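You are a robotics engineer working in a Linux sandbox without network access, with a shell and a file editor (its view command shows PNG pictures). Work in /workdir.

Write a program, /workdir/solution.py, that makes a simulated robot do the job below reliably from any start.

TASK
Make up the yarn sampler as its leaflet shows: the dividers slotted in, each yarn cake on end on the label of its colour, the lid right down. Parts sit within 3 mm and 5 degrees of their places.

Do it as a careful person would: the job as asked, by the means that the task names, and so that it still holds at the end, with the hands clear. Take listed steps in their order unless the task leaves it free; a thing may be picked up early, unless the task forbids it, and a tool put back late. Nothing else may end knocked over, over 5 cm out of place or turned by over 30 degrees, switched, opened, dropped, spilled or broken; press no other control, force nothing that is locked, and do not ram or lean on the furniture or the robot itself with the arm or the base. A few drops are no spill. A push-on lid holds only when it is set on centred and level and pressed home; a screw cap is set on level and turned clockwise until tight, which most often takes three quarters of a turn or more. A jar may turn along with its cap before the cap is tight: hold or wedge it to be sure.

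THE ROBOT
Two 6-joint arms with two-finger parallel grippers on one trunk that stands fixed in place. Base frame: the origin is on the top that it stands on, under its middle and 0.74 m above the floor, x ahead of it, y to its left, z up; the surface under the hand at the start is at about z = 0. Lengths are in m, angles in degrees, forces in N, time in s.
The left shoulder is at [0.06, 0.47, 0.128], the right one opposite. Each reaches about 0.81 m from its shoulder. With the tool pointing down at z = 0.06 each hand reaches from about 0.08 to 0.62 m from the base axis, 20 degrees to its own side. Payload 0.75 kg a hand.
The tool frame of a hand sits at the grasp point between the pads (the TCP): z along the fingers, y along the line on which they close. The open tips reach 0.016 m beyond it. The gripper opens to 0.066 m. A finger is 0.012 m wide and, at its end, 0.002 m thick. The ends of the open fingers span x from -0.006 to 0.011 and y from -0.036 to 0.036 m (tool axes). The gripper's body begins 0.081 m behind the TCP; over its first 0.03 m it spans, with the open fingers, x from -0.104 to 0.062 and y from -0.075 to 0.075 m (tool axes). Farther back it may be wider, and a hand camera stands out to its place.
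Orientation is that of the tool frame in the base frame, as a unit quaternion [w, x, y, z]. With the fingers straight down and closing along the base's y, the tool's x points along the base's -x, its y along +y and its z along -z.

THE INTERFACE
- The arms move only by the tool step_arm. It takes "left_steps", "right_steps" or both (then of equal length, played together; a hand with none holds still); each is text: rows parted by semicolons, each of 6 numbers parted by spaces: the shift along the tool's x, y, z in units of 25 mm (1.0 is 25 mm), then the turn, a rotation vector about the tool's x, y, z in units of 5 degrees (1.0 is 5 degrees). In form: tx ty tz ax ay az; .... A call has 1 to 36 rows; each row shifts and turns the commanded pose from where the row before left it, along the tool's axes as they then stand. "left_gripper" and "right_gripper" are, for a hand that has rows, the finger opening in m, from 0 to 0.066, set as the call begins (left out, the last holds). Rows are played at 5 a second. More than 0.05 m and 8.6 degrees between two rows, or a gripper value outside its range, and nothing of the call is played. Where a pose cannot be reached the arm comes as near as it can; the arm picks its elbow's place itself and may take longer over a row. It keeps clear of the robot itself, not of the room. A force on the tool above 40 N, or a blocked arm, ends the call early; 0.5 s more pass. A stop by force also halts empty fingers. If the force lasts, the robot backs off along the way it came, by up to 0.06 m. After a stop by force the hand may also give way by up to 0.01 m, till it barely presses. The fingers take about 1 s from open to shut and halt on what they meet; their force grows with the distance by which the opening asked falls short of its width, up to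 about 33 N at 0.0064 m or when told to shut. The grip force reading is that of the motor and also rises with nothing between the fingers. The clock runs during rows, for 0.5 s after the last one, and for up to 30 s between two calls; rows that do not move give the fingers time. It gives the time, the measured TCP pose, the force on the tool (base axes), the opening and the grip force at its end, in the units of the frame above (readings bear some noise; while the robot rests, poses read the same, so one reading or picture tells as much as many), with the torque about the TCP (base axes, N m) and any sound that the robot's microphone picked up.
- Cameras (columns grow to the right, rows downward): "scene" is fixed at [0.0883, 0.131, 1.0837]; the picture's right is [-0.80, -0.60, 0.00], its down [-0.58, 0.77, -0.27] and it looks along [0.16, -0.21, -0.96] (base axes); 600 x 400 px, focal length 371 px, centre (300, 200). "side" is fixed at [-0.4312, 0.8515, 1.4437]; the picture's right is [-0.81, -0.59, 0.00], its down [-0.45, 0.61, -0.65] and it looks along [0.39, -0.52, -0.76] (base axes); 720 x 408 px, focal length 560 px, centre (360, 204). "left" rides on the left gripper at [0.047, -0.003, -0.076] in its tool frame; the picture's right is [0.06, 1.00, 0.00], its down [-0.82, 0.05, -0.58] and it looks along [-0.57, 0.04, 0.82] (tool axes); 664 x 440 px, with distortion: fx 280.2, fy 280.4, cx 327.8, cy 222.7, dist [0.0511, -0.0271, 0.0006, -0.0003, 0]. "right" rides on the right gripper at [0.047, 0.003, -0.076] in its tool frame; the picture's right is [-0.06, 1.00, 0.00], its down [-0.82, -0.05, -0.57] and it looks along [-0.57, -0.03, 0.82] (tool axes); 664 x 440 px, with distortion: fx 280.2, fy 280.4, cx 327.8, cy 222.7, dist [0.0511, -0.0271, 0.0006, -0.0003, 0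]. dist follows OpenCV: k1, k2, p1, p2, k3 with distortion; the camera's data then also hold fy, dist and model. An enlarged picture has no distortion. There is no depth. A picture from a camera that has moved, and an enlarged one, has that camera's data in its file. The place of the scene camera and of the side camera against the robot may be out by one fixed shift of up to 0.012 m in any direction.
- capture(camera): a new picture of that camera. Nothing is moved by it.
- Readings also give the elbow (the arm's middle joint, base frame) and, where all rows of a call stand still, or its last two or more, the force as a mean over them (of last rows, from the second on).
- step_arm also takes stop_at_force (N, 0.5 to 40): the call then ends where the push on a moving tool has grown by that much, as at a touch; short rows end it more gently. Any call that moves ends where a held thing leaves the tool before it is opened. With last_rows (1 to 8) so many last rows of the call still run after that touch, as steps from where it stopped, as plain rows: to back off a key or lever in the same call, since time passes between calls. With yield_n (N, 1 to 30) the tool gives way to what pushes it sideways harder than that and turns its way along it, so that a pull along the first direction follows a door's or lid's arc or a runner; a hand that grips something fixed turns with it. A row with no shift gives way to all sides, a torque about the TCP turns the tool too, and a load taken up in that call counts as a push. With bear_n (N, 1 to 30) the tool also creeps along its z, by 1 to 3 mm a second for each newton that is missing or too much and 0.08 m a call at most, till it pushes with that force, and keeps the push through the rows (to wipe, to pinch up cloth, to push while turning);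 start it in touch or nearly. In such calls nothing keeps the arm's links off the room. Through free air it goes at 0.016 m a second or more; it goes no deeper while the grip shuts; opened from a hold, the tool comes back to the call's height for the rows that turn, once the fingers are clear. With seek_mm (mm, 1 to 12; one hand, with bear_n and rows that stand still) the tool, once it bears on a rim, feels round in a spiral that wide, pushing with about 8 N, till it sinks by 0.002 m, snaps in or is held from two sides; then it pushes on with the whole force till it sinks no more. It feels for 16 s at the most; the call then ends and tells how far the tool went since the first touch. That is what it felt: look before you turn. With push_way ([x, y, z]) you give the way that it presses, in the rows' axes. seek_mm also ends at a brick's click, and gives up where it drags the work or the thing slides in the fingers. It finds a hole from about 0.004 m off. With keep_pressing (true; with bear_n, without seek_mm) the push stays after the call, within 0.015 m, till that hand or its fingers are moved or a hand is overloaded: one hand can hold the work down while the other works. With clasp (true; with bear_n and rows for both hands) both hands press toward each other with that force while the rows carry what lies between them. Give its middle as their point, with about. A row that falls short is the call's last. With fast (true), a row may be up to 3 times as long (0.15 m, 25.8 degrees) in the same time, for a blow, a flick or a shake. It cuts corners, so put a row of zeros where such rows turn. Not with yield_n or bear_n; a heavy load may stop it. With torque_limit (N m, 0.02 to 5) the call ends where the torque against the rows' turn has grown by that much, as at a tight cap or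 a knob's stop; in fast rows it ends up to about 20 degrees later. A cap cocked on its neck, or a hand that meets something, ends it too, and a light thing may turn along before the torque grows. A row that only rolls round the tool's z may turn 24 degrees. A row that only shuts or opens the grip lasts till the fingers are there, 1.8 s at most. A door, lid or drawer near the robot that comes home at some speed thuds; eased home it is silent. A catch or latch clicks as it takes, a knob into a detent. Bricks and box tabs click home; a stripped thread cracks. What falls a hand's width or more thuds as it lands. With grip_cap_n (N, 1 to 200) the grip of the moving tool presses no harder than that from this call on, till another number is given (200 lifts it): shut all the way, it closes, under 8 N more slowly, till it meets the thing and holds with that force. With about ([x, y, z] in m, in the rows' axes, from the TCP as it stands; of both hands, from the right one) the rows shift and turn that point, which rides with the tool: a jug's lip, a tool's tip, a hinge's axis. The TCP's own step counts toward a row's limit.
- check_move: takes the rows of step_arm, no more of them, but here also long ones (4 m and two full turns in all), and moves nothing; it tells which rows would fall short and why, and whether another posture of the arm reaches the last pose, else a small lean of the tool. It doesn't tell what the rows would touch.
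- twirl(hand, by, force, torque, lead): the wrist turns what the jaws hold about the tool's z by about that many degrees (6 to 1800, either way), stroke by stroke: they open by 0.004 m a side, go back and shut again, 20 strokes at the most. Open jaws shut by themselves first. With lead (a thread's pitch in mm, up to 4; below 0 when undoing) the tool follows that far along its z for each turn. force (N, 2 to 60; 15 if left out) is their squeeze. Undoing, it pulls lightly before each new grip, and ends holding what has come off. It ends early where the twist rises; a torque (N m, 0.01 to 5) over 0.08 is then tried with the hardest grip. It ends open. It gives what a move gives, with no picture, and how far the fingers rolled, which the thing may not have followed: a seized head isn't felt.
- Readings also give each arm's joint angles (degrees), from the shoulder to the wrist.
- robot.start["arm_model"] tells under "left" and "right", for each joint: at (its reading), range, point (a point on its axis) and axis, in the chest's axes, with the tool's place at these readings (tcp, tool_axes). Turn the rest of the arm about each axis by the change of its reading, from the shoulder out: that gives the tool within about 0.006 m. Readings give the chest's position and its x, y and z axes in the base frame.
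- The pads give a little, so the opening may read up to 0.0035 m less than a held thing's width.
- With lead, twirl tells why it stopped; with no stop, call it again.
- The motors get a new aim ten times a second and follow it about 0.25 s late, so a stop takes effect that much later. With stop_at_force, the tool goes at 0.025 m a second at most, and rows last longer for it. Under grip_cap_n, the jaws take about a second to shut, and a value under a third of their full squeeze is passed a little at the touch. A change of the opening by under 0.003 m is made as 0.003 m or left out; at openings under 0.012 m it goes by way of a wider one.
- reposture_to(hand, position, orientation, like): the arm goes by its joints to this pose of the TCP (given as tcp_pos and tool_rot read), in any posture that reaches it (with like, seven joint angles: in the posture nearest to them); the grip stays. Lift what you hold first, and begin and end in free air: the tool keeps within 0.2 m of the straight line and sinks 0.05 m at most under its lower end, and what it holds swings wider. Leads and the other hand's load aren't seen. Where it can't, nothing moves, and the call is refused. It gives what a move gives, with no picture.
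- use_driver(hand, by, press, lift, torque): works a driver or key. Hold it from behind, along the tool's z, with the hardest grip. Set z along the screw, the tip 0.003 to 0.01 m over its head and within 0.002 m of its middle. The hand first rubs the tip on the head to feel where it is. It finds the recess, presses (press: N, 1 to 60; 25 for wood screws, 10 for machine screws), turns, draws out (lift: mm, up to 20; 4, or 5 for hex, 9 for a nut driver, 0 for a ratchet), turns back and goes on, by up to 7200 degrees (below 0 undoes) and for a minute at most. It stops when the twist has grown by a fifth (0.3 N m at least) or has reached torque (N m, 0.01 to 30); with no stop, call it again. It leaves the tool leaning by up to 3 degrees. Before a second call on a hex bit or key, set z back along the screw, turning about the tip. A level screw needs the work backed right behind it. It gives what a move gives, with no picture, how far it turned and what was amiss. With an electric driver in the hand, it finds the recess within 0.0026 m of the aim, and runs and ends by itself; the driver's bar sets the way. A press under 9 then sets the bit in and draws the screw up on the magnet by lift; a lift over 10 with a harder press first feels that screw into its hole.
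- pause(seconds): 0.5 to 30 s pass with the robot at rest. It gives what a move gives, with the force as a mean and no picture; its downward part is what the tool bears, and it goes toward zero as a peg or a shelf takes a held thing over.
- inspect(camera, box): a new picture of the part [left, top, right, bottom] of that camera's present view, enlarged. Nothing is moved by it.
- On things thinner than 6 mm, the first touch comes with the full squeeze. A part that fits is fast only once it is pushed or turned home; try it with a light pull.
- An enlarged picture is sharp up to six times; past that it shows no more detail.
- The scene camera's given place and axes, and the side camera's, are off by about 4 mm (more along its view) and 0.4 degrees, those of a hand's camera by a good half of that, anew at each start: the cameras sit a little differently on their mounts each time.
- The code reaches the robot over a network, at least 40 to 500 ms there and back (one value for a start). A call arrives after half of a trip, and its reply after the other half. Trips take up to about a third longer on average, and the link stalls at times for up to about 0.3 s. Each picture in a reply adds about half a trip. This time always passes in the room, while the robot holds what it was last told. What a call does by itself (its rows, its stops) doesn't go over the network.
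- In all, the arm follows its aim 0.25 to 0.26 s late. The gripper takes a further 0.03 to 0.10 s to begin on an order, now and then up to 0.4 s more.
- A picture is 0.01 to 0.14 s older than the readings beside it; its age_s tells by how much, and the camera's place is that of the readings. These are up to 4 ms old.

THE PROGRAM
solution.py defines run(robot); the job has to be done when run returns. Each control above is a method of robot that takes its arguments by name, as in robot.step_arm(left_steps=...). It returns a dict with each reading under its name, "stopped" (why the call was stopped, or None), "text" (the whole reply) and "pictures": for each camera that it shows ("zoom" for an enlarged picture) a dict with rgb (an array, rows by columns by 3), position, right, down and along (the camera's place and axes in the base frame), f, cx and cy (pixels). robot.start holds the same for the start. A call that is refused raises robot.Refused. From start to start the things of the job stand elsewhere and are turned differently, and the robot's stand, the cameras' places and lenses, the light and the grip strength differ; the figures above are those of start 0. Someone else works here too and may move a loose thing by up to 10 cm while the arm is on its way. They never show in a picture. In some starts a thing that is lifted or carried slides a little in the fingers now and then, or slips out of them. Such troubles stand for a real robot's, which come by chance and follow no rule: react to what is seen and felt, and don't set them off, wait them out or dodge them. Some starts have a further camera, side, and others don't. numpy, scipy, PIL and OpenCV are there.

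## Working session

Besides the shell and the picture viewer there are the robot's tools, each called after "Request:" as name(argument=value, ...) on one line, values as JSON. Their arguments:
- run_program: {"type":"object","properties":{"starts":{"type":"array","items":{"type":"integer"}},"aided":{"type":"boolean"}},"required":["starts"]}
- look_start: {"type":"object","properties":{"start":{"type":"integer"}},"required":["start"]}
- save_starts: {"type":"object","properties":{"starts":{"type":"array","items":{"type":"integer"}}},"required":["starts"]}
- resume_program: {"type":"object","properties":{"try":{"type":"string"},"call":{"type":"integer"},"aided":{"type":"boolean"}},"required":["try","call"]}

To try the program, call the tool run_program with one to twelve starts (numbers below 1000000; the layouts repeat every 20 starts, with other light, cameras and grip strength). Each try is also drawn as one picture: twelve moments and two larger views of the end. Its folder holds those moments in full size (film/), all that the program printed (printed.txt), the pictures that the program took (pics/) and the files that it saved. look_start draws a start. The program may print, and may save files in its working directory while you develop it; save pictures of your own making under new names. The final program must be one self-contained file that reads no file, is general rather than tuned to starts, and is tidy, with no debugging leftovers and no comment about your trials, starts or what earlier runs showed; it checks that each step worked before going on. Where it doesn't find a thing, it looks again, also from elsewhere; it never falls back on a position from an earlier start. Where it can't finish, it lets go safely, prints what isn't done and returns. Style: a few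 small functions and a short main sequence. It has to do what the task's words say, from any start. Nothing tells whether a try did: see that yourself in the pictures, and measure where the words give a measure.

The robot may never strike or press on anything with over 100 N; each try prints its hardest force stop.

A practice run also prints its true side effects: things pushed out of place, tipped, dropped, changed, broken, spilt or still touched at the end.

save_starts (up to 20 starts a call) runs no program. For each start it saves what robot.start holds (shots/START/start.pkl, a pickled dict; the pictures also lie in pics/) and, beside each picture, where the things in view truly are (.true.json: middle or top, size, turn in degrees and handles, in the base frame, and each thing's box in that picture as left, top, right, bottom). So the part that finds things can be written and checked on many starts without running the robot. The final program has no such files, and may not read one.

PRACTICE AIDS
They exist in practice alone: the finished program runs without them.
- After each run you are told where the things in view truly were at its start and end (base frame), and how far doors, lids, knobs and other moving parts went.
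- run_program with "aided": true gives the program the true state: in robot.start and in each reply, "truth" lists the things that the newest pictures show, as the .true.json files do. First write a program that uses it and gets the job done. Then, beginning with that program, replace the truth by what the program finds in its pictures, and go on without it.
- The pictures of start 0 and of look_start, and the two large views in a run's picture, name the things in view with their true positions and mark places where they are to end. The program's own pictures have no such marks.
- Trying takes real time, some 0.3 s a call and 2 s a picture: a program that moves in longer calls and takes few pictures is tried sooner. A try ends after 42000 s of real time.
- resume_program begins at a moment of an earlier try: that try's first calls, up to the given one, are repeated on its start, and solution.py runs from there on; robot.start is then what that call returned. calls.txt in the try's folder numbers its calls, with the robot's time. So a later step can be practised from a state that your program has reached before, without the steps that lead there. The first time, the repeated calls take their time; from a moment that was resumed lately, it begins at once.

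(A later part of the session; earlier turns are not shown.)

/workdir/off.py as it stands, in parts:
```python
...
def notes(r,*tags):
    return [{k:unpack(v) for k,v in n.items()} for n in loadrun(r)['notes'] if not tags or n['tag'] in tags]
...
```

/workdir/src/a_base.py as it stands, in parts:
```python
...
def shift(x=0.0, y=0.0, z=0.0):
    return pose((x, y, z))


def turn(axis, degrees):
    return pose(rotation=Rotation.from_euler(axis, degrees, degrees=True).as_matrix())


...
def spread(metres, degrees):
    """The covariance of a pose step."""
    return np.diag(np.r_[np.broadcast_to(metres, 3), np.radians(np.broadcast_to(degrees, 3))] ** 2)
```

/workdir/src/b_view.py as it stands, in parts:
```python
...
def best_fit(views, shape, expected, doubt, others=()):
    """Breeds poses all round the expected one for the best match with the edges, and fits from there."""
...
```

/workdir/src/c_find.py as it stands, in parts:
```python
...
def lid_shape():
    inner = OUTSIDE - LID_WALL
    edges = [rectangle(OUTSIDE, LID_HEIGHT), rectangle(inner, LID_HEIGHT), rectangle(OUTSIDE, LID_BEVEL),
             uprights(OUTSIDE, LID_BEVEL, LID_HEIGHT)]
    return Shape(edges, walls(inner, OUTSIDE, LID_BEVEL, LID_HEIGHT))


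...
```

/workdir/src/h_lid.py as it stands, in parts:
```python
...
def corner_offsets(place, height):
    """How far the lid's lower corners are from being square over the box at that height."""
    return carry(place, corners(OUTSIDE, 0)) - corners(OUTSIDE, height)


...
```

View /workdir/v/a.png

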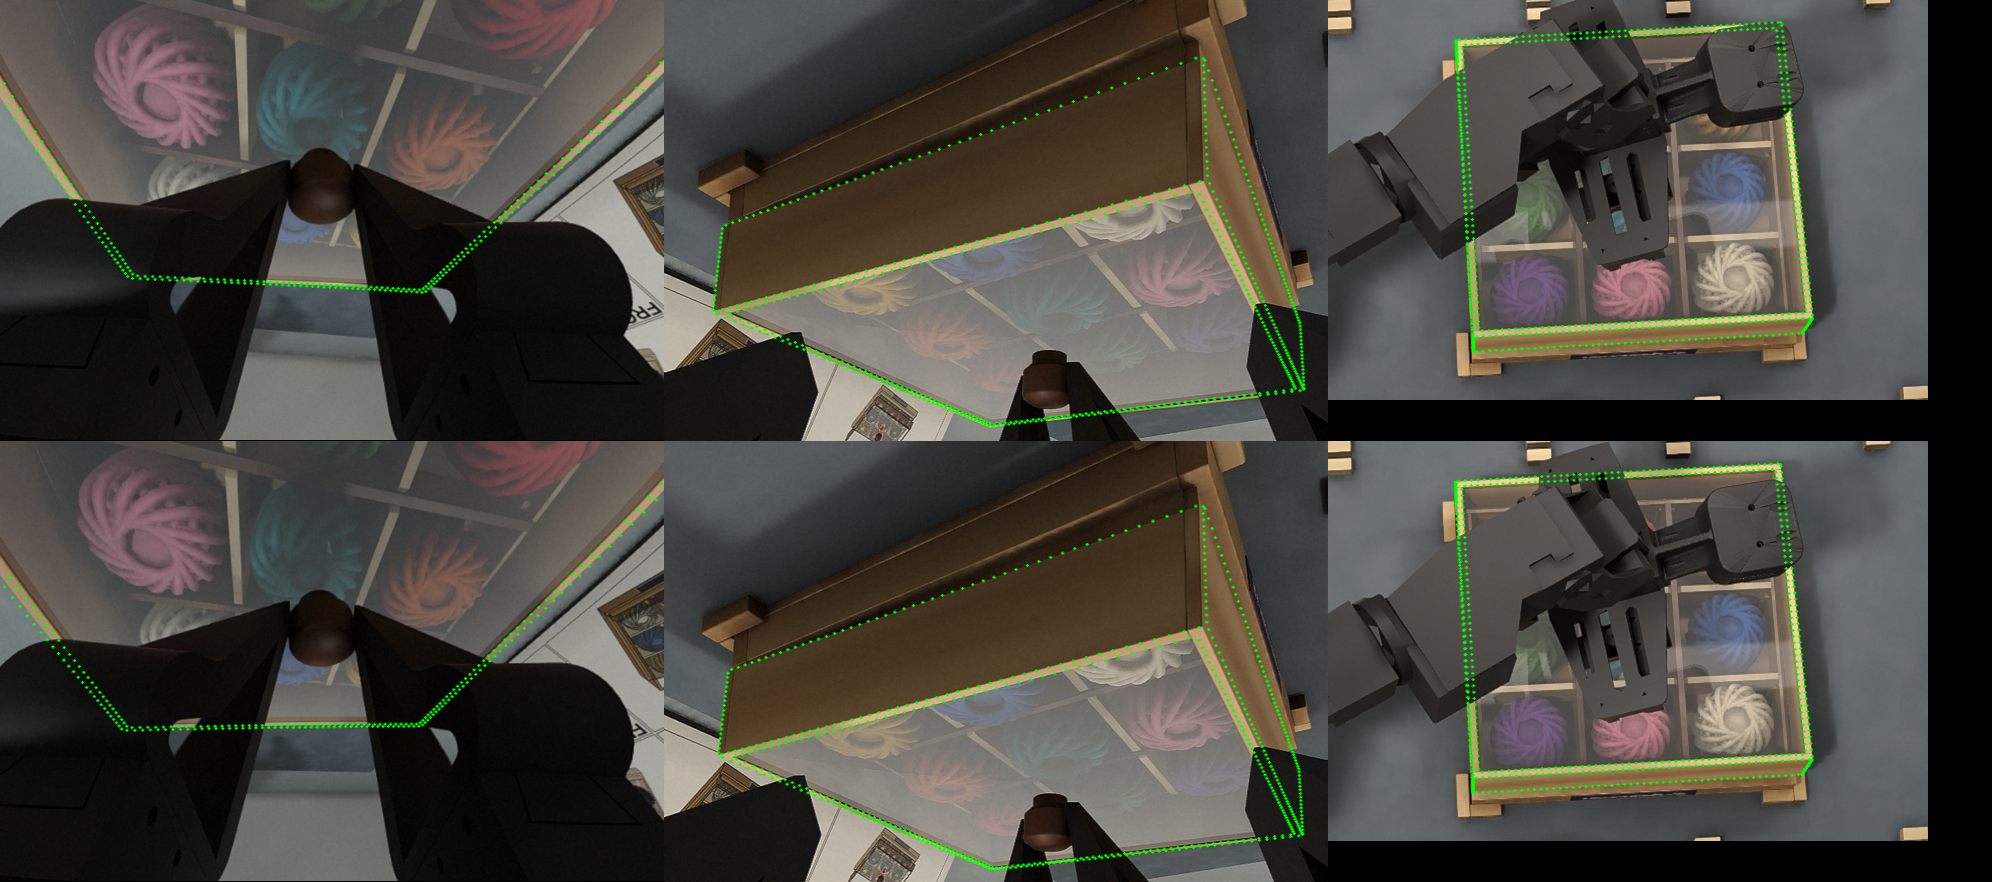

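```bash
cd /workdir && cat > t52.py <<'E'
from off import *
import re
num=lambda s:np.array([float(x) for x in re.findall(r'-?\d+\.?\d*(?:e[-+]?\d+)?',s)])
S=[]
for f in sorted(glob.glob('runs/02[1-3]*/log.txt')):
    rows=[];
    for l in open(f):
        m=re.match(r'  lid seen (\S+) (\[.*?\])',l)
        if m: S.append(float(m.group(1))); rows.append(num(m.group(2)))
    if len(rows)>4: print(f[5:-8],len(rows)-4,'hover',rows[-5][:2],' | '.join('%5.1f %4.1f'%(r[2],np.hypot(r[3],r[4])) for r in rows[-4:]),rows[-4][:2],rows[-1][:2])
print(np.percentile(S,[0,1,5,50]))
rng=np.random.default_rng(0);F=[]
for r in ['023_start1161','023_start1013','023_start1097']:
    for n in notes(r,'lid')[::2]:
        for k in range(2):
            e=shift(*rng.normal(size=3)*0.012)@n['place']@turn('z',rng.normal()*5)
            p,_,s=best_fit(n['views'],lid_shape(),e,spread(0.002,1.2),n['solids'])
            F.append((round(float(s),2),round(np.abs(corner_offsets(p,0)-corner_offsets(n['place'],0)).max()*1e3)))
print(sorted(F))
E
python t52.py
```

```text
021_start128 2 hover [-0.3  -0.15]  22.1  0.6 |  20.3  0.1 |  19.8  0.1 |  19.8  0.1 [-0.18 -0.19] [-0.03  1.03]
021_start149 2 hover [0.68 0.17]  23.9  1.5 |  21.0  0.2 |  20.8  0.2 |  19.8  0.2 [ 0.86 -0.27] [0.36 0.62]
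021_start171 3 hover [ 0.76 -0.59]  22.1  0.1 |  22.2  0.1 |  22.0  0.1 |  22.1  0.1 [ 0.66 -0.22] [ 0.14 -0.01]
021_start220 2 hover [0.37 0.47]  22.3  0.1 |  22.3  0.1 |  22.2  0.1 |  22.4  0.1 [-0.86  0.48] [-0.72  0.38]
021_start241 2 hover [-0.41 -0.17]  22.1  0.2 |  22.0  0.2 |  22.1  0.2 |  22.2  0.2 [-0.13 -0.11] [-0.   0.4]
021_start262 5 hover [-1.17  0.69]  23.8  1.6 |  21.6  0.4 |  21.3  0.1 |  21.3  0.0 [-0.2   0.35] [-0.65  1.42]
021_start283 5 hover [-0.55 -1.59]  22.2  0.7 |  21.1  0.4 |  20.4  0.1 |  20.4  0.1 [ 0.18 -0.18] [0.31 0.12]
021_start304 4 hover [-0.67 -0.3 ]  24.2  1.9 |  20.8  0.1 |  20.0  0.3 |  20.0  0.2 [ 0.26 -0.14] [0.03 2.07]
021_start339 2 hover [0.54 0.58]  21.6  0.2 |  21.6  0.2 |  21.7  0.3 |  20.8  0.3 [-0.7   0.59] [-0.94  0.67]
022_start401 5 hover [-1.28 -0.55]  25.9  2.4 |  20.9  0.3 |  21.8  0.2 |  21.0  0.4 [-0.38 -0.67] [-0.05 -0.15]
022_start422 2 hover [-0.2  -0.74]  23.8  1.4 |  21.7  0.1 |  21.9  0.2 |  21.4  0.4 [ 0.91 -1.17] [ 0.34 -0.42]
022_start443 2 hover [-0.55  0.17]  23.3  0.2 |  20.2  0.2 |  20.9  0.3 |  20.9  0.3 [0.15 0.34] [0.04 0.96]
022_start464 2 hover [ 0.61 -0.63]  27.8  3.5 |  21.6  0.2 |  20.4  0.3 |  20.8  0.3 [ 0.31 -0.67] [ 0.89 -0.44]
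022_start485 2 hover [ 0.25 -0.49]  21.4  0.2 |  21.4  0.2 |  21.8  0.1 |  21.1  0.3 [0.41 0.6 ] [0.16 0.74]
022_start506 4 hover [-0.1  -0.29]  20.9  0.4 |  21.1  0.3 |  21.1  0.3 |  21.6  0.1 [0.33 0.51] [-0.36  0.97]
022_start548 2 hover [-0.89 -0.64]  20.9  0.3 |  20.5  0.2 |  20.3  0.1 |  20.4  0.2 [-0.15  0.26] [-0.07  0.1 ]
022_start569 2 hover [0.09 0.69]  22.8  0.6 |  21.0  0.1 |  20.4  0.1 |  20.7  0.2 [-0.59  1.23] [0.46 0.53]
022_start590 3 hover [ 0.38 -0.58]  21.8  0.1 |  21.6  0.1 |  21.0  0.3 |  21.6  0.2 [-0.26  0.94] [-0.19  1.16]
022_start632 3 hover [ 0.8  -0.19]  23.7  1.0 |  21.9  0.1 |  21.4  0.3 |  21.1  0.3 [ 0.4  -0.22] [ 0.34 -0.29]
023_start1013 5 hover [ 0.45 -1.74]  28.3  3.4 |  21.3  0.2 |  20.7  0.2 |  20.9  0.2 [ 0.55 -1.  ] [0.06 0.03]
023_start1034 4 hover [ 0.9  -0.21]  22.1  0.1 |  22.3  0.2 |  22.2  0.2 |  22.3  0.2 [-0.03  0.06] [ 0.65 -0.32]
023_start1055 3 hover [ 0.38 -0.69]  21.7  0.3 |  20.5  0.1 |  20.3  0.1 |  20.5  0.1 [-0.42 -0.25] [-0.43  0.63]
023_start1076 2 hover [0.25 0.37]  21.3  0.2 |  20.6  0.2 |  20.5  0.2 |  21.2  0.2 [-0.53  0.66] [-0.47  0.72]
023_start1097 2 hover [-0.74  0.55]  20.1  0.3 |  20.1  0.2 |  19.8  0.3 |  20.0  0.2 [-0.07  0.3 ] [-0.31  0.76]
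023_start1118 4 hover [ 0.63 -0.36]  22.6  0.7 |  21.3  0.1 |  21.2  0.2 |  20.8  0.3 [0.5  0.26] [-0.54  1.22]
023_start1139 2 hover [-0.51 -0.66]  21.1  0.3 |  21.0  0.3 |  20.9  0.3 |  21.5  0.2 [1.03 0.13] [-0.49 -0.42]
023_start1161 2 hover [-0.05  0.  ]  27.5  3.3 |  27.9  3.5 |  27.8  3.5 |  20.5  0.4 [ 1.52 -1.72] [-1.27 -0.91]
023_start1182 3 hover [0.74 0.32]  22.0  0.1 |  21.9  0.1 |  21.4  0.3 |  21.7  0.1 [-0.22  0.27] [-0.34  0.67]
023_start1203 3 hover [1.06 1.17]  22.0  0.3 |  20.8  0.2 |  21.0  0.2 |  21.1  0.3 [-0.28 -0.14] [-0.13 -0.05]
023_start1225 2 hover [ 0.18 -0.27]  22.9  0.1 |  22.9  0.2 |  22.8  0.2 |  22.7  0.1 [-0.45 -0.84] [-0.38 -0.51]
[0.6  0.61 0.64 0.76]
[(0.18, 31), (0.23, 34), (0.26, 20), (0.26, 20), (0.33, 23), (0.35, 12), (0.36, 16), (0.39, 20), (0.39, 25), (0.41, 18), (0.44, 5), (0.45, 13), (0.48, 3), (0.54, 8), (0.61, 4), (0.61, 4), (0.62, 1), (0.67, 1), (0.67, 2), (0.68, 0), (0.72, 1), (0.73, 0)]
```

```bash
cd /workdir && ls && wc -l src/*.py && cat mk.sh && cat src/h_lid.py src/i_main.py
```

```text
ba.pkl
ba.py
bench_cakes.pkl
cal13.pkl
ck.sh
k1.py
k2.py
k3.py
kin0.py
layouts.txt
lib0.py
mk.sh
mont.py
off.py
pics
rows.pkl
runs
shots
shots.py
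solution.py
src
src_old
start0
sub.py
sweep.py
t1.py
t10.py
t11.py
t12.py
t13.py
t14.py
t15.py
t16.py
t17.py
t18.py
t19.py
t2.py
t20.py
t21.py
t22.py
t23.py
t24.py
t25.py
t26.py
t27.py
t28.py
t29.py
t3.py
t30.py
t31.py
t32.py
t33.py
t34.py
t35.py
t36.py
t37.py
t38.py
t39.py
t4.py
t40.py
t41.py
t42.py
t43.py
t44.py
t45.py
t46.py
t47.py
t48.py
t49.py
t5.py
t50.py
t51.py
t52.py
t6.py
t7.py
t8.py
t9.py
v
vis0.py
vs.py
  121 src/a_base.py
  222 src/b_view.py
  118 src/c_find.py
  255 src/d_arm.py
   52 src/dev.py
  118 src/e_bench.py
  192 src/f_divider.py
  119 src/g_cake.py
   98 src/h_lid.py
   53 src/i_main.py
   46 src/x1.py
    1 src/x10.py
   25 src/x2.py
   20 src/x3.py
   61 src/x4.py
   40 src/x5.py
   11 src/x6.py
   23 src/x7.py
   19 src/x8.py
   10 src/x9.py
 1604 total
#!/bin/bash
cd /workdir; cat src/[a-i]_*.py src/dev.py src/$1.py > solution.py; python -m pyflakes solution.py 2>/dev/null; python -c "import ast;ast.parse(open('solution.py').read())"
# ---------------------------------------------------------------- lid

KNOB_GRASP = np.array([0, 0, 0.0505])
LID_CRUISE = 0.085


def find_lid(views):
    """The lid's pose, where it lies loose or on the box; else None."""
    loose = spread((0.004, 0.004, 0.001), (0.4, 0.4, 1.5))
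    guesses = [(place @ turn("z", yaw), loose) for yaw in (0, 90)
               for place in search(views, lid_marks(), (0, 0), AREA, np.arange(-90, 90, 2))[:2]]
    guesses.append((shift(z=LEDGE + 0.003), spread(0.003, 2)))
    fits = [best_fit(views, lid_shape(), place, doubt) for place, doubt in guesses]
    print("    lid", [(fmt(f[0]), round(float(f[2]), 2)) for f in fits if f[2] > 0.55])  #dev
    place, _, share = max(fits, key=lambda result: result[2])
    return place if share > 0.82 else None


def plan_lid(bench, place):
    """The arm for the lid, the lid's pose taken the handier way round, and the tool's pose on it."""
    plans = []
    for arm, flip, swing in itertools.product(bench.nearest(place[:3, 3]), (0, 180), (0, 20, -20)):
        start, yaw = place @ turn("z", flip), arm.outward((0, 0)) + swing
        twist = abs(wrap(heading(start[:3, 0]) + yaw - arm.outward(place[:3, 3])))
        spots = [(carry(start, KNOB_GRASP), heading(start[:3, 0]) + yaw), (KNOB_GRASP + (0, 0, LID_CRUISE), yaw)]
        lean = twist < 110 and least_lean(arm, spots)
        if lean:
            plans.append((lean + twist / 10 + 100 * (arm.sign * place[1, 3] < 0), arm, start, grasp(KNOB_GRASP, yaw, lean)))
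    if not plans:
        raise Setback("the lid is out of reach")
    return min(plans, key=lambda plan: plan[0])[1:]


def fetch_lid(bench, place):
    """Takes the lid by its knob. Returns the arm and the lid's pose in its tool's frame."""
    arm, place, hold = plan_lid(bench, place)
    print("  plan", arm.side, fmt(place), fmt(hold))  #dev
    arm.travel(shift(z=0.05) @ place @ hold)
    view = arm.picture()
    seen, _, share = best_fit([view], lid_shape(), place, spread((0.003, 0.003, 0.001), (0.4, 0.4, 1)))
    note("lidpick", view=view, place=place, seen=seen)  #dev
    print("  lid by hand %.2f" % share, fmt(inv(place) @ seen))  #dev
    if share < 0.6:
        raise Setback("the lid is no longer where it was")
    arm.settle(seen @ hold, 0.001)
    arm.seize("the lid's knob", 0.018, 0.027)
    return arm, inv(arm.tool) @ seen


def see_lid(bench, arm, expected):
    """Measures the lid at the box with both hands' cameras and the scene camera."""
    shape, helper, tool = lid_shape(), bench.other(arm), arm.tool
    views, solids = [hand.picture() for hand in (arm, helper)], shape.at(expected).solids
    helper.locate(views[1], bench.box, solids)
    expected = arm.tool @ inv(tool) @ expected
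    views[1] = helper.picture(views[1].frame_round(carry(expected @ np.diag([1.1, 1.1, 1, 1]), shape.edges[:, :3])))
    views.append(bench.overhead((0, 0), (0.125, 0.125)))
    for scale in (1, 2.5):
        place, _, share = best_fit(views, shape, expected, spread(0.002 * scale, 1.2 * scale), bench.box.solids)
        print("  lid seen %.2f" % share, fmt(place), "vs expected", fmt(inv(expected) @ place), arm.reply[arm.side + "_contact_force"])  #dev
        note("lid", views=views, place=place, expected=expected, solids=bench.box.solids)  #dev
        if share > 0.6:
            return place
    raise Setback("the lid is not where it should be")


def corner_offsets(place, height):
    """How far the lid's lower corners are from being square over the box at that height."""
    return carry(place, corners(OUTSIDE, 0)) - corners(OUTSIDE, height)


def put_lid(bench):
    place = bench.seek("the lid", find_lid)
    arm, held = fetch_lid(bench, place)
    helper = bench.other(arm)
    arm.move(shift(z=LID_CRUISE - place[2, 3]) @ arm.tool, pace=0.012)
    helper.travel(helper.peering((-0.12, helper.sign * 0.26, 0.18)))
    helper.locate(helper.picture(), bench.box)
    arm.move(shift(z=LID_CRUISE) @ inv(held), pace=0.018)
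    for height in (0.065, *[LIP + 0.005] * 4):
        arm.settle(shift(z=height) @ inv(held), 0.0007)
        place = see_lid(bench, arm, arm.tool @ held)
        held = inv(arm.tool) @ place
        if np.abs(corner_offsets(place, LIP + 0.005) * (1, 1, 0.5)).max() < 0.0012:
            break
    for push in (2, 8, 20):
        arm.move(shift(z=LEDGE) @ inv(held), pace=0.002, force=(0, 0, -push))
        print("  push", push)  #dev
        place = see_lid(bench, arm, arm.tool @ held)
        held = inv(arm.tool) @ place
    arm.move(arm.tool, force=NO_FORCE)
    arm.let_go(OPEN)
    offsets = corner_offsets(see_lid(bench, arm, place), LEDGE)
    if offsets[:, 2].max() > 0.0015 or np.abs(offsets[:, :2]).max() > 0.0025:
        raise Setback("the lid is not right down")
    note("end", views=bench.survey())  #dev


# ---------------------------------------------------------------- the job

def set_up(bench):
    for arm in bench.arms:
        arm.unfold()
    if not any(bench.find_box(camera) for camera in ("scene", "side") if camera in bench.robot.start["pictures"]):
        raise Setback("the box is nowhere to be seen")
    for arm in bench.arms:
        bench.calibrate(arm)


def back_off(bench):
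    """Sets down what a hand still holds where it was taken from, and clears the bench."""
    for arm in bench.arms:
        if arm.taken_from is not None and arm.width > 0.001:
            arm.travel(shift(z=0.015) @ arm.taken_from)
            arm.settle(shift(z=0.015) @ arm.taken_from)
            arm.move(arm.taken_from, pace=0.003, force=NO_FORCE)
        if arm.width < OPEN - 0.003:
            arm.let_go(arm.width + 0.006)
        arm.park()
        arm.unfold()


def attempt(bench, step):
    """Tries a step up to four times. Tells whether it worked."""
    for action in (step, back_off) * 4:
        try:
            action(bench)
            if action is step:
                return True
        except (Setback, bench.robot.Refused) as setback:
            print("Setback:", setback)
            note("setback", views=[arm.picture() for arm in bench.arms] + [bench.overhead((0, 0), AREA)])  #dev
    return False


def main(robot):
    bench = Bench(robot)
    steps = [("finding the box", set_up)]
    steps += [("a %s divider" % kind, functools.partial(put_divider, kind=kind)) for kind in ["pale"] * 2 + ["dark"] * 2]
    steps += [("the %s cake" % yarn, functools.partial(put_cake, yarn=yarn)) for yarn in YARNS]
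    steps += [("the check of the cakes", check_cakes), ("the lid", put_lid)]
    for index, (name, step) in enumerate(steps):
        print("==", name, robot.calls)  #dev
        checkpoint(bench, str(index)) if index else None  #dev
        if not attempt(bench, step):
            print("Not done:", ", ".join(name for name, _ in steps[index:]))
            return
    bench.clear()
    print("The sampler is made up.")
```

```bash
cd /workdir && cat src/a_base.py src/b_view.py
```

```text
"""Makes up the yarn sampler: pale dividers, dark dividers, nine cakes, lid.

All places are kept in the box's frame: the origin lies on the board under the box's middle, x points
to the row that the leaflet fills first. Poses are 4 x 4 matrices, lengths metres.
"""
import functools
import itertools

import cv2
import numpy as np
from scipy.linalg import block_diag
from scipy.spatial.transform import Rotation

# The kit's measures.
BOARD = 0.011
BOARD_HALF = np.array([0.17, 0.41])
FLOOR = 0.006
CAKE_SEAT = 0.0051
LEDGE = 0.0225
RIB_TOP = 0.029
LIP = 0.0344
INSIDE = np.array([0.088, 0.094])
LIP_OUTSIDE = np.array([0.0902, 0.0962])
OUTSIDE = np.array([0.0965, 0.1025])
PITCH = np.array([0.060, 0.064])
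LABEL_RADIUS = 0.0209
DIVIDER_LENGTH = {"pale": 0.187, "dark": 0.175}
DIVIDER_HEIGHT = 0.032
DIVIDER_THICKNESS = 0.004
CAKE_RADIUS = 0.025
CAKE_HEIGHT = 0.044
LID_HEIGHT = 0.0383
LID_WALL = 0.0036
LID_BEVEL = 0.0017
KNOB_RADIUS = 0.0118
KNOB_TOP = 0.059

# The widest opening, the middle of the pads in the tool's frame, and a height clear of all parts.
OPEN = 0.066
PADS = np.array([0.001, 0, 0.009])
CRUISE = 0.113
NO_FORCE = (0, 0, 0)
# Half the size of the area round the box in which parts are sought.
AREA = (0.19, 0.46)

# Each yarn's cell, in the leaflet's order, and its tint as (log red/green, log blue/green).
YARNS = {
    "red": ((1, 1), (1.26, 0.13)), "orange": ((1, 0), (0.62, -0.70)), "yellow": ((1, -1), (0.21, -1.17)),
    "green": ((0, 1), (-0.43, -0.55)), "teal": ((0, 0), (-1.06, 0.08)), "blue": ((0, -1), (-0.44, 0.57)),
    "purple": ((-1, 1), (0.43, 0.75)), "pink": ((-1, 0), (0.47, 0.18)), "cream": ((-1, -1), (0.07, -0.14)),
}
GROUND_TINT = (-0.08, 0.05)
WOOD_TINT = (0.10, -0.18)
BROWN_TINT = (0.26, -0.14)

inv = np.linalg.inv
norm = np.linalg.norm


class Setback(Exception):
    """A step did not work out as it should."""


# ---------------------------------------------------------------- poses

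def pose(position=(0, 0, 0), rotation=np.eye(3)):
    result = np.eye(4)
    result[:3, :3], result[:3, 3] = rotation, position
    return result


def shift(x=0.0, y=0.0, z=0.0):
    return pose((x, y, z))


def turn(axis, degrees):
    return pose(rotation=Rotation.from_euler(axis, degrees, degrees=True).as_matrix())


def from_step(step):
    """The pose of a shift and a rotation vector."""
    return pose(step[:3], cv2.Rodrigues(np.array(step[3:6], float))[0])


def to_step(frame):
    return np.r_[frame[:3, 3], Rotation.from_matrix(frame[:3, :3]).as_rotvec()]


def from_axes(position, axes):
    u, _, v = np.linalg.svd(np.transpose(axes))
    return pose(position, u @ v)


def carry(frame, points):
    return np.asarray(points) @ frame[:3, :3].T + frame[:3, 3]


def heading(vector):
    return np.degrees(np.arctan2(vector[1], vector[0]))


def wrap(degrees, period=360.0):
    return (degrees + period / 2) % period - period / 2


def pointing_down(position, yaw, lean=0.0):
    """A tool pose: the camera faces along yaw and the fingertips lean that way."""
    return shift(*position) @ turn("z", yaw) @ turn("y", 180 - lean)


def adjoint(frame):
    """Turns a small step in a frame's own axes into the same step about the origin."""
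    rotation = frame[:3, :3]
    return np.block([[rotation, np.cross(frame[:3, 3], rotation.T).T], [np.zeros((3, 3)), rotation]])


def spread(metres, degrees):
    """The covariance of a pose step."""
    return np.diag(np.r_[np.broadcast_to(metres, 3), np.radians(np.broadcast_to(degrees, 3))] ** 2)


# ---------------------------------------------------------------- pictures

class View:
    """A picture with its camera. `given` is the camera's reported pose, `pose` its pose in the box's frame."""

    def __init__(self, picture):
        self.rgb = np.ascontiguousarray(picture["rgb"])
        self.image = cv2.GaussianBlur(self.rgb.astype(np.float32), (0, 0), 0.7)
        self.given = from_axes(picture["position"], [picture["right"], picture["down"], picture["along"]])
        self.pose = self.given
        self.focal = np.array([picture["f"], picture.get("fy", picture["f"])])
        self.centre = np.array([picture["cx"], picture["cy"]]) - 0.5
        self.lens = np.array(picture.get("dist", np.zeros(5)), float)
        self.size = np.array(self.rgb.shape[1::-1])

    def project(self, points):
        local = (np.asarray(points) - self.pose[:3, 3]) @ self.pose[:3, :3]
        x, y = np.moveaxis(local[..., :2] / np.maximum(local[..., 2:], 1e-3), -1, 0)
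        k1, k2, p1, p2 = self.lens[:4]
        r2 = np.minimum(x * x + y * y, 2.4)
        gain = 1 + k1 * r2 + k2 * r2 * r2
        bent = [x * gain + 2 * p1 * x * y + p2 * (r2 + 2 * x * x), y * gain + p1 * (r2 + 2 * y * y) + 2 * p2 * x * y]
        return np.stack(bent, -1) * self.focal + self.centre

    def shows(self, pixels, margin=3):
        return np.all((pixels >= margin) & (pixels < self.size - margin), -1)

    def frame_round(self, points):
        """The part of the picture to enlarge so that it holds the points."""
        pixels = self.project(points)
        half = self.size / 2 * np.clip(np.max(np.ptp(pixels, axis=0) / self.size), 1 / 6, 0.95)
        middle = np.clip((pixels.min(0) + pixels.max(0)) / 2, half, self.size - half)
        return np.round(np.r_[middle - half, middle + half]).tolist()

    def tint(self):
        """Log colour ratios for each pixel, with the camera's colour cast taken out."""
        logs = np.log(self.image + 4)
        ratios = logs[..., [0, 2]] - logs[..., [1]]
        grey = (norm(ratios, axis=2) < 0.22) & (self.image.min(2) > 45) & (self.image.max(2) < 245)
        return ratios - (np.median(ratios[grey], 0) - np.float32([-0.05, 0.02]) if grey.sum() > 3000 else 0)

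    def matches(self, points, tint):
        """For each point, how well it agrees with the tint and whether it is seen at all, from 0 to 1."""
        pixels = self.project(points)
        seen = np.float32(sample(self.image, pixels).max(-1) > 26)
        off = np.sum((sample(self.tint, pixels) - tint) ** 2, -1) / (0.07 + 0.22 * norm(tint)) ** 2
        return np.float32(np.stack([seen * np.exp(-off / 2), seen], -1))


def sample(image, pixels):
    """The image's values at an array of pixel positions; 0 outside of it."""
    flat = np.clip(pixels, -9, 9999).astype(np.float32).reshape(-1, 2)
    padded = np.resize(flat, (len(flat) // 1024 + 1, 1024, 2))
    values = cv2.remap(image, padded[..., 0], padded[..., 1], cv2.INTER_LINEAR)
    return values.reshape(-1, *image.shape[2:])[:len(flat)].reshape(*pixels.shape[:-1], *image.shape[2:])


# ---------------------------------------------------------------- shapes and their fit to pictures

WIDE_REACHES = (10, 8, 8, 6, 6, 4, 4, 3, 2)


def line(start, end, spacing=0.004):
    """Samples of a straight edge: rows of a point and the edge's direction."""
    start, along = np.array(start, float), np.subtract(end, start)
    count = max(2, int(norm(along) / spacing))
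    return np.array([[*(start + along * (i + 0.5) / count), *(along / norm(along))] for i in range(count)])


def circle(middle, radius, count=32):
    angles = np.linspace(0, 2 * np.pi, count, endpoint=False)
    outward = np.c_[np.cos(angles), np.sin(angles), 0 * angles]
    return np.c_[middle + radius * outward, np.cross((0, 0, 1), outward)]


def corners(half, z):
    return [(sx * half[0], sy * half[1], z) for sx, sy in ((1, 1), (-1, 1), (-1, -1), (1, -1))]


def rectangle(half, z):
    points = corners(half, z)
    return np.vstack([line(a, b) for a, b in zip(points, points[1:] + points[:1])])


def uprights(half, low, high):
    return np.vstack([line(a, b, 0.002) for a, b in zip(corners(half, low), corners(half, high))])


def block(low, high):
    """A solid that hides what lies behind it, as its middle's pose and its half sizes."""
    return shift(*np.add(low, high) / 2), np.abs(np.subtract(high, low)) / 2


def walls(inner, outer, low, high):
    along_x = [block((-outer[0], s * inner[1], low), (outer[0], s * outer[1], high)) for s in (1, -1)]
    along_y = [block((s * inner[0], -outer[1], low), (s * outer[0], outer[1], high)) for s in (1, -1)]
    return along_x + along_y


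class Shape:
    """Edges that show in pictures and the solids that may hide them."""

    def __init__(self, edges=(), solids=()):
        self.edges, self.solids = np.vstack([np.zeros((0, 6)), *edges]), list(solids)

    def __add__(self, other):
        return Shape([self.edges, other.edges], self.solids + other.solids)

    def at(self, frame):
        edges = np.c_[carry(frame, self.edges[:, :3]), self.edges[:, 3:] @ frame[:3, :3].T]
        return Shape([edges], [(frame @ middle, half) for middle, half in self.solids])


def hidden(points, eye, solids):
    """Which of the points have a solid between them and the eye."""
    result = np.zeros(len(points), bool)
    for middle, half in solids:
        starts, end = carry(inv(middle), points), carry(inv(middle), eye)
        rays = np.where(np.abs(end - starts) < 1e-9, 1e-9, end - starts)
        faces = np.array([(sign * (half - 0.0002) - starts) / rays for sign in (1, -1)])
        enter, leave = faces.min(0).max(1), faces.max(0).min(1)
        result |= (enter < leave) & (leave > 0) & (enter < 1)
    return result


def seen_edges(view, shape, frame, others):
    """The shape's points that the view may show, with their pixels and the edges' normals there."""
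    placed = shape.at(frame)
    points, along = placed.edges[:, :3], placed.edges[:, 3:]
    pixels = view.project(points)
    tangents = view.project(points + 1e-4 * along) - pixels
    normals = tangents[:, ::-1] * (1, -1) / (norm(tangents, axis=1, keepdims=True) + 1e-12)
    keep = view.shows(pixels) & ~hidden(points, view.pose[:3, 3], placed.solids + list(others))
    return shape.edges[keep, :3], pixels[keep], normals[keep]


def edge_profiles(view, pixels, normals, reach):
    """How sharply the colour changes across each edge sample, every half pixel out to reach."""
    offsets = np.arange(-np.ceil(reach) - 1, np.ceil(reach) + 1.1, 0.5)
    across = pixels[:, None] + offsets[:, None] * normals[:, None]
    tangents = (normals[:, ::-1] * (1, -1))[:, None]
    colours = sum(sample(view.image, across + k * tangents) for k in (-1, 0, 1)) / 3
    change = norm(colours[:, 2:] - colours[:, :-2], axis=2)
    clear = (colours.max(2) > 22) & view.shows(across, 1)
    clear = cv2.erode(clear.astype(np.uint8), np.ones((1, 7), np.uint8))[:, 1:-1] if len(clear) else clear[:, 1:-1]
    return offsets[1:-1], change * clear


def edge_peaks(change):
    before, here, after = change[:, :-2], change[:, 1:-1], change[:, 2:]
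    return (here >= before) & (here > after) & (here > 4) & (before > 0) & (after > 0)


def nearest_edges(view, pixels, normals, reach):
    """For each edge sample, how far off the likeliest edge lies in pixels, and whether there is one."""
    offsets, change = edge_profiles(view, pixels, normals, reach)
    before, here, after, peaks = change[:, :-2], change[:, 1:-1], change[:, 2:], edge_peaks(change)
    merit = peaks * here / (here + 15) * np.exp(-(offsets[1:-1] / reach) ** 2)
    best = np.arange(len(pixels)), merit.argmax(1)
    fraction = (before - after)[best] / np.minimum((before - 2 * here + after)[best], -1e-6)
    return offsets[1:-1][best[1]] + 0.25 * fraction, peaks[best]


def edge_slopes(view, points, frame, normals):
    """How many pixels each edge sample moves across its edge for each part of a pose step."""
    moved = np.array([view.project(carry(frame @ from_step(step), points)) for step in 1e-5 * np.eye(6)])
    return ((moved - view.project(carry(frame, points))) * normals).sum(2).T / 1e-5


def fit(views, shape, expected, doubt, others=(), start=None, reaches=(4, 3, 2, 2, 1.5)):
    """Lays a shape on its edges in the views. Returns its pose, that pose's covariance and the share of
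    its edges that were found."""
    frame = expected if start is None else start
    for reach in reaches:
        weight = inv(doubt)
        pull = weight @ to_step(inv(frame) @ expected)
        found = total = 0
        for view in views:
            points, pixels, normals = seen_edges(view, shape, frame, others)
            off, valid = nearest_edges(view, pixels, normals, reach)
            slopes = edge_slopes(view, points, frame, normals)
            trust = valid / (1 + (off / (0.35 * reach)) ** 2) ** 2 / 2
            weight = weight + slopes.T @ (slopes * trust[:, None])
            pull = pull + slopes.T @ (off * trust)
            found += np.sum(valid & (np.abs(off) < 0.8))
            total += np.sum(valid | (sample(view.image, pixels).max(1) > 35))
        frame = frame @ from_step(np.linalg.solve(weight, pull))
    return frame, inv(weight), found / max(total, 30)


def edge_table(views, shape, frame, others, reach):
    """For each edge sample, the edges that lie across it out to reach, and its slopes."""
    tables, slopes = [], []
    for view in views:
        points, pixels, normals = seen_edges(view, shape, frame, others)
        change = edge_profiles(view, pixels, normals, reach)[1]
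        tables.append(edge_peaks(change) * change[:, 1:-1] / (change[:, 1:-1] + 8))
        slopes.append(edge_slopes(view, points, frame, normals))
    return np.float32(np.vstack(tables)), np.vstack(slopes)


def best_fit(views, shape, expected, doubt, others=()):
    """Breeds poses all round the expected one for the best match with the edges, and fits from there."""
    random, root, start = np.random.default_rng(0), np.linalg.cholesky(doubt), expected
    for reach, blurs in ((60, (8, 6, 4, 3, 2, 2, 1.5, 1.5)), (45, (2, 2, 1.5, 1.5, 1.5, 1.5))):
        table, slopes = edge_table(views, shape, start, others, reach)
        if len(table) == 0:
            break
        origin, best = np.linalg.solve(root, to_step(inv(expected) @ start)), np.zeros((1, 6))
        for blur in blurs:
            merit = cv2.GaussianBlur(table, (2 * int(3 * blur) + 1, 1), blur) * blur * 2.5
            merit = np.minimum(merit, 0.9) - 0.5 * cv2.blur(merit, (int(8 * blur) + 1, 1))
            sizes = random.choice([0, 1.5, 0.4, 0.1], (900, 6), p=[0.4, 0.2, 0.2, 0.2]) if len(best) > 1 or reach < 60 else 1.3
            steps = np.vstack([best, np.resize(best, (900, 6)) + sizes * random.normal(size=(900, 6))])
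            columns = np.clip(2 * steps @ (slopes @ root).T + table.shape[1] / 2, 0, table.shape[1] - 1).astype(int)
            score = merit[np.arange(len(table)), columns].sum(1) - 0.5 * np.sum((origin + steps) ** 2, 1)
            best = steps[np.argsort(-score)[:45]]
        start = start @ from_step(root @ best[0])
    return fit(views, shape, expected, doubt, others, start, (2, 1.5, 1.5))
```

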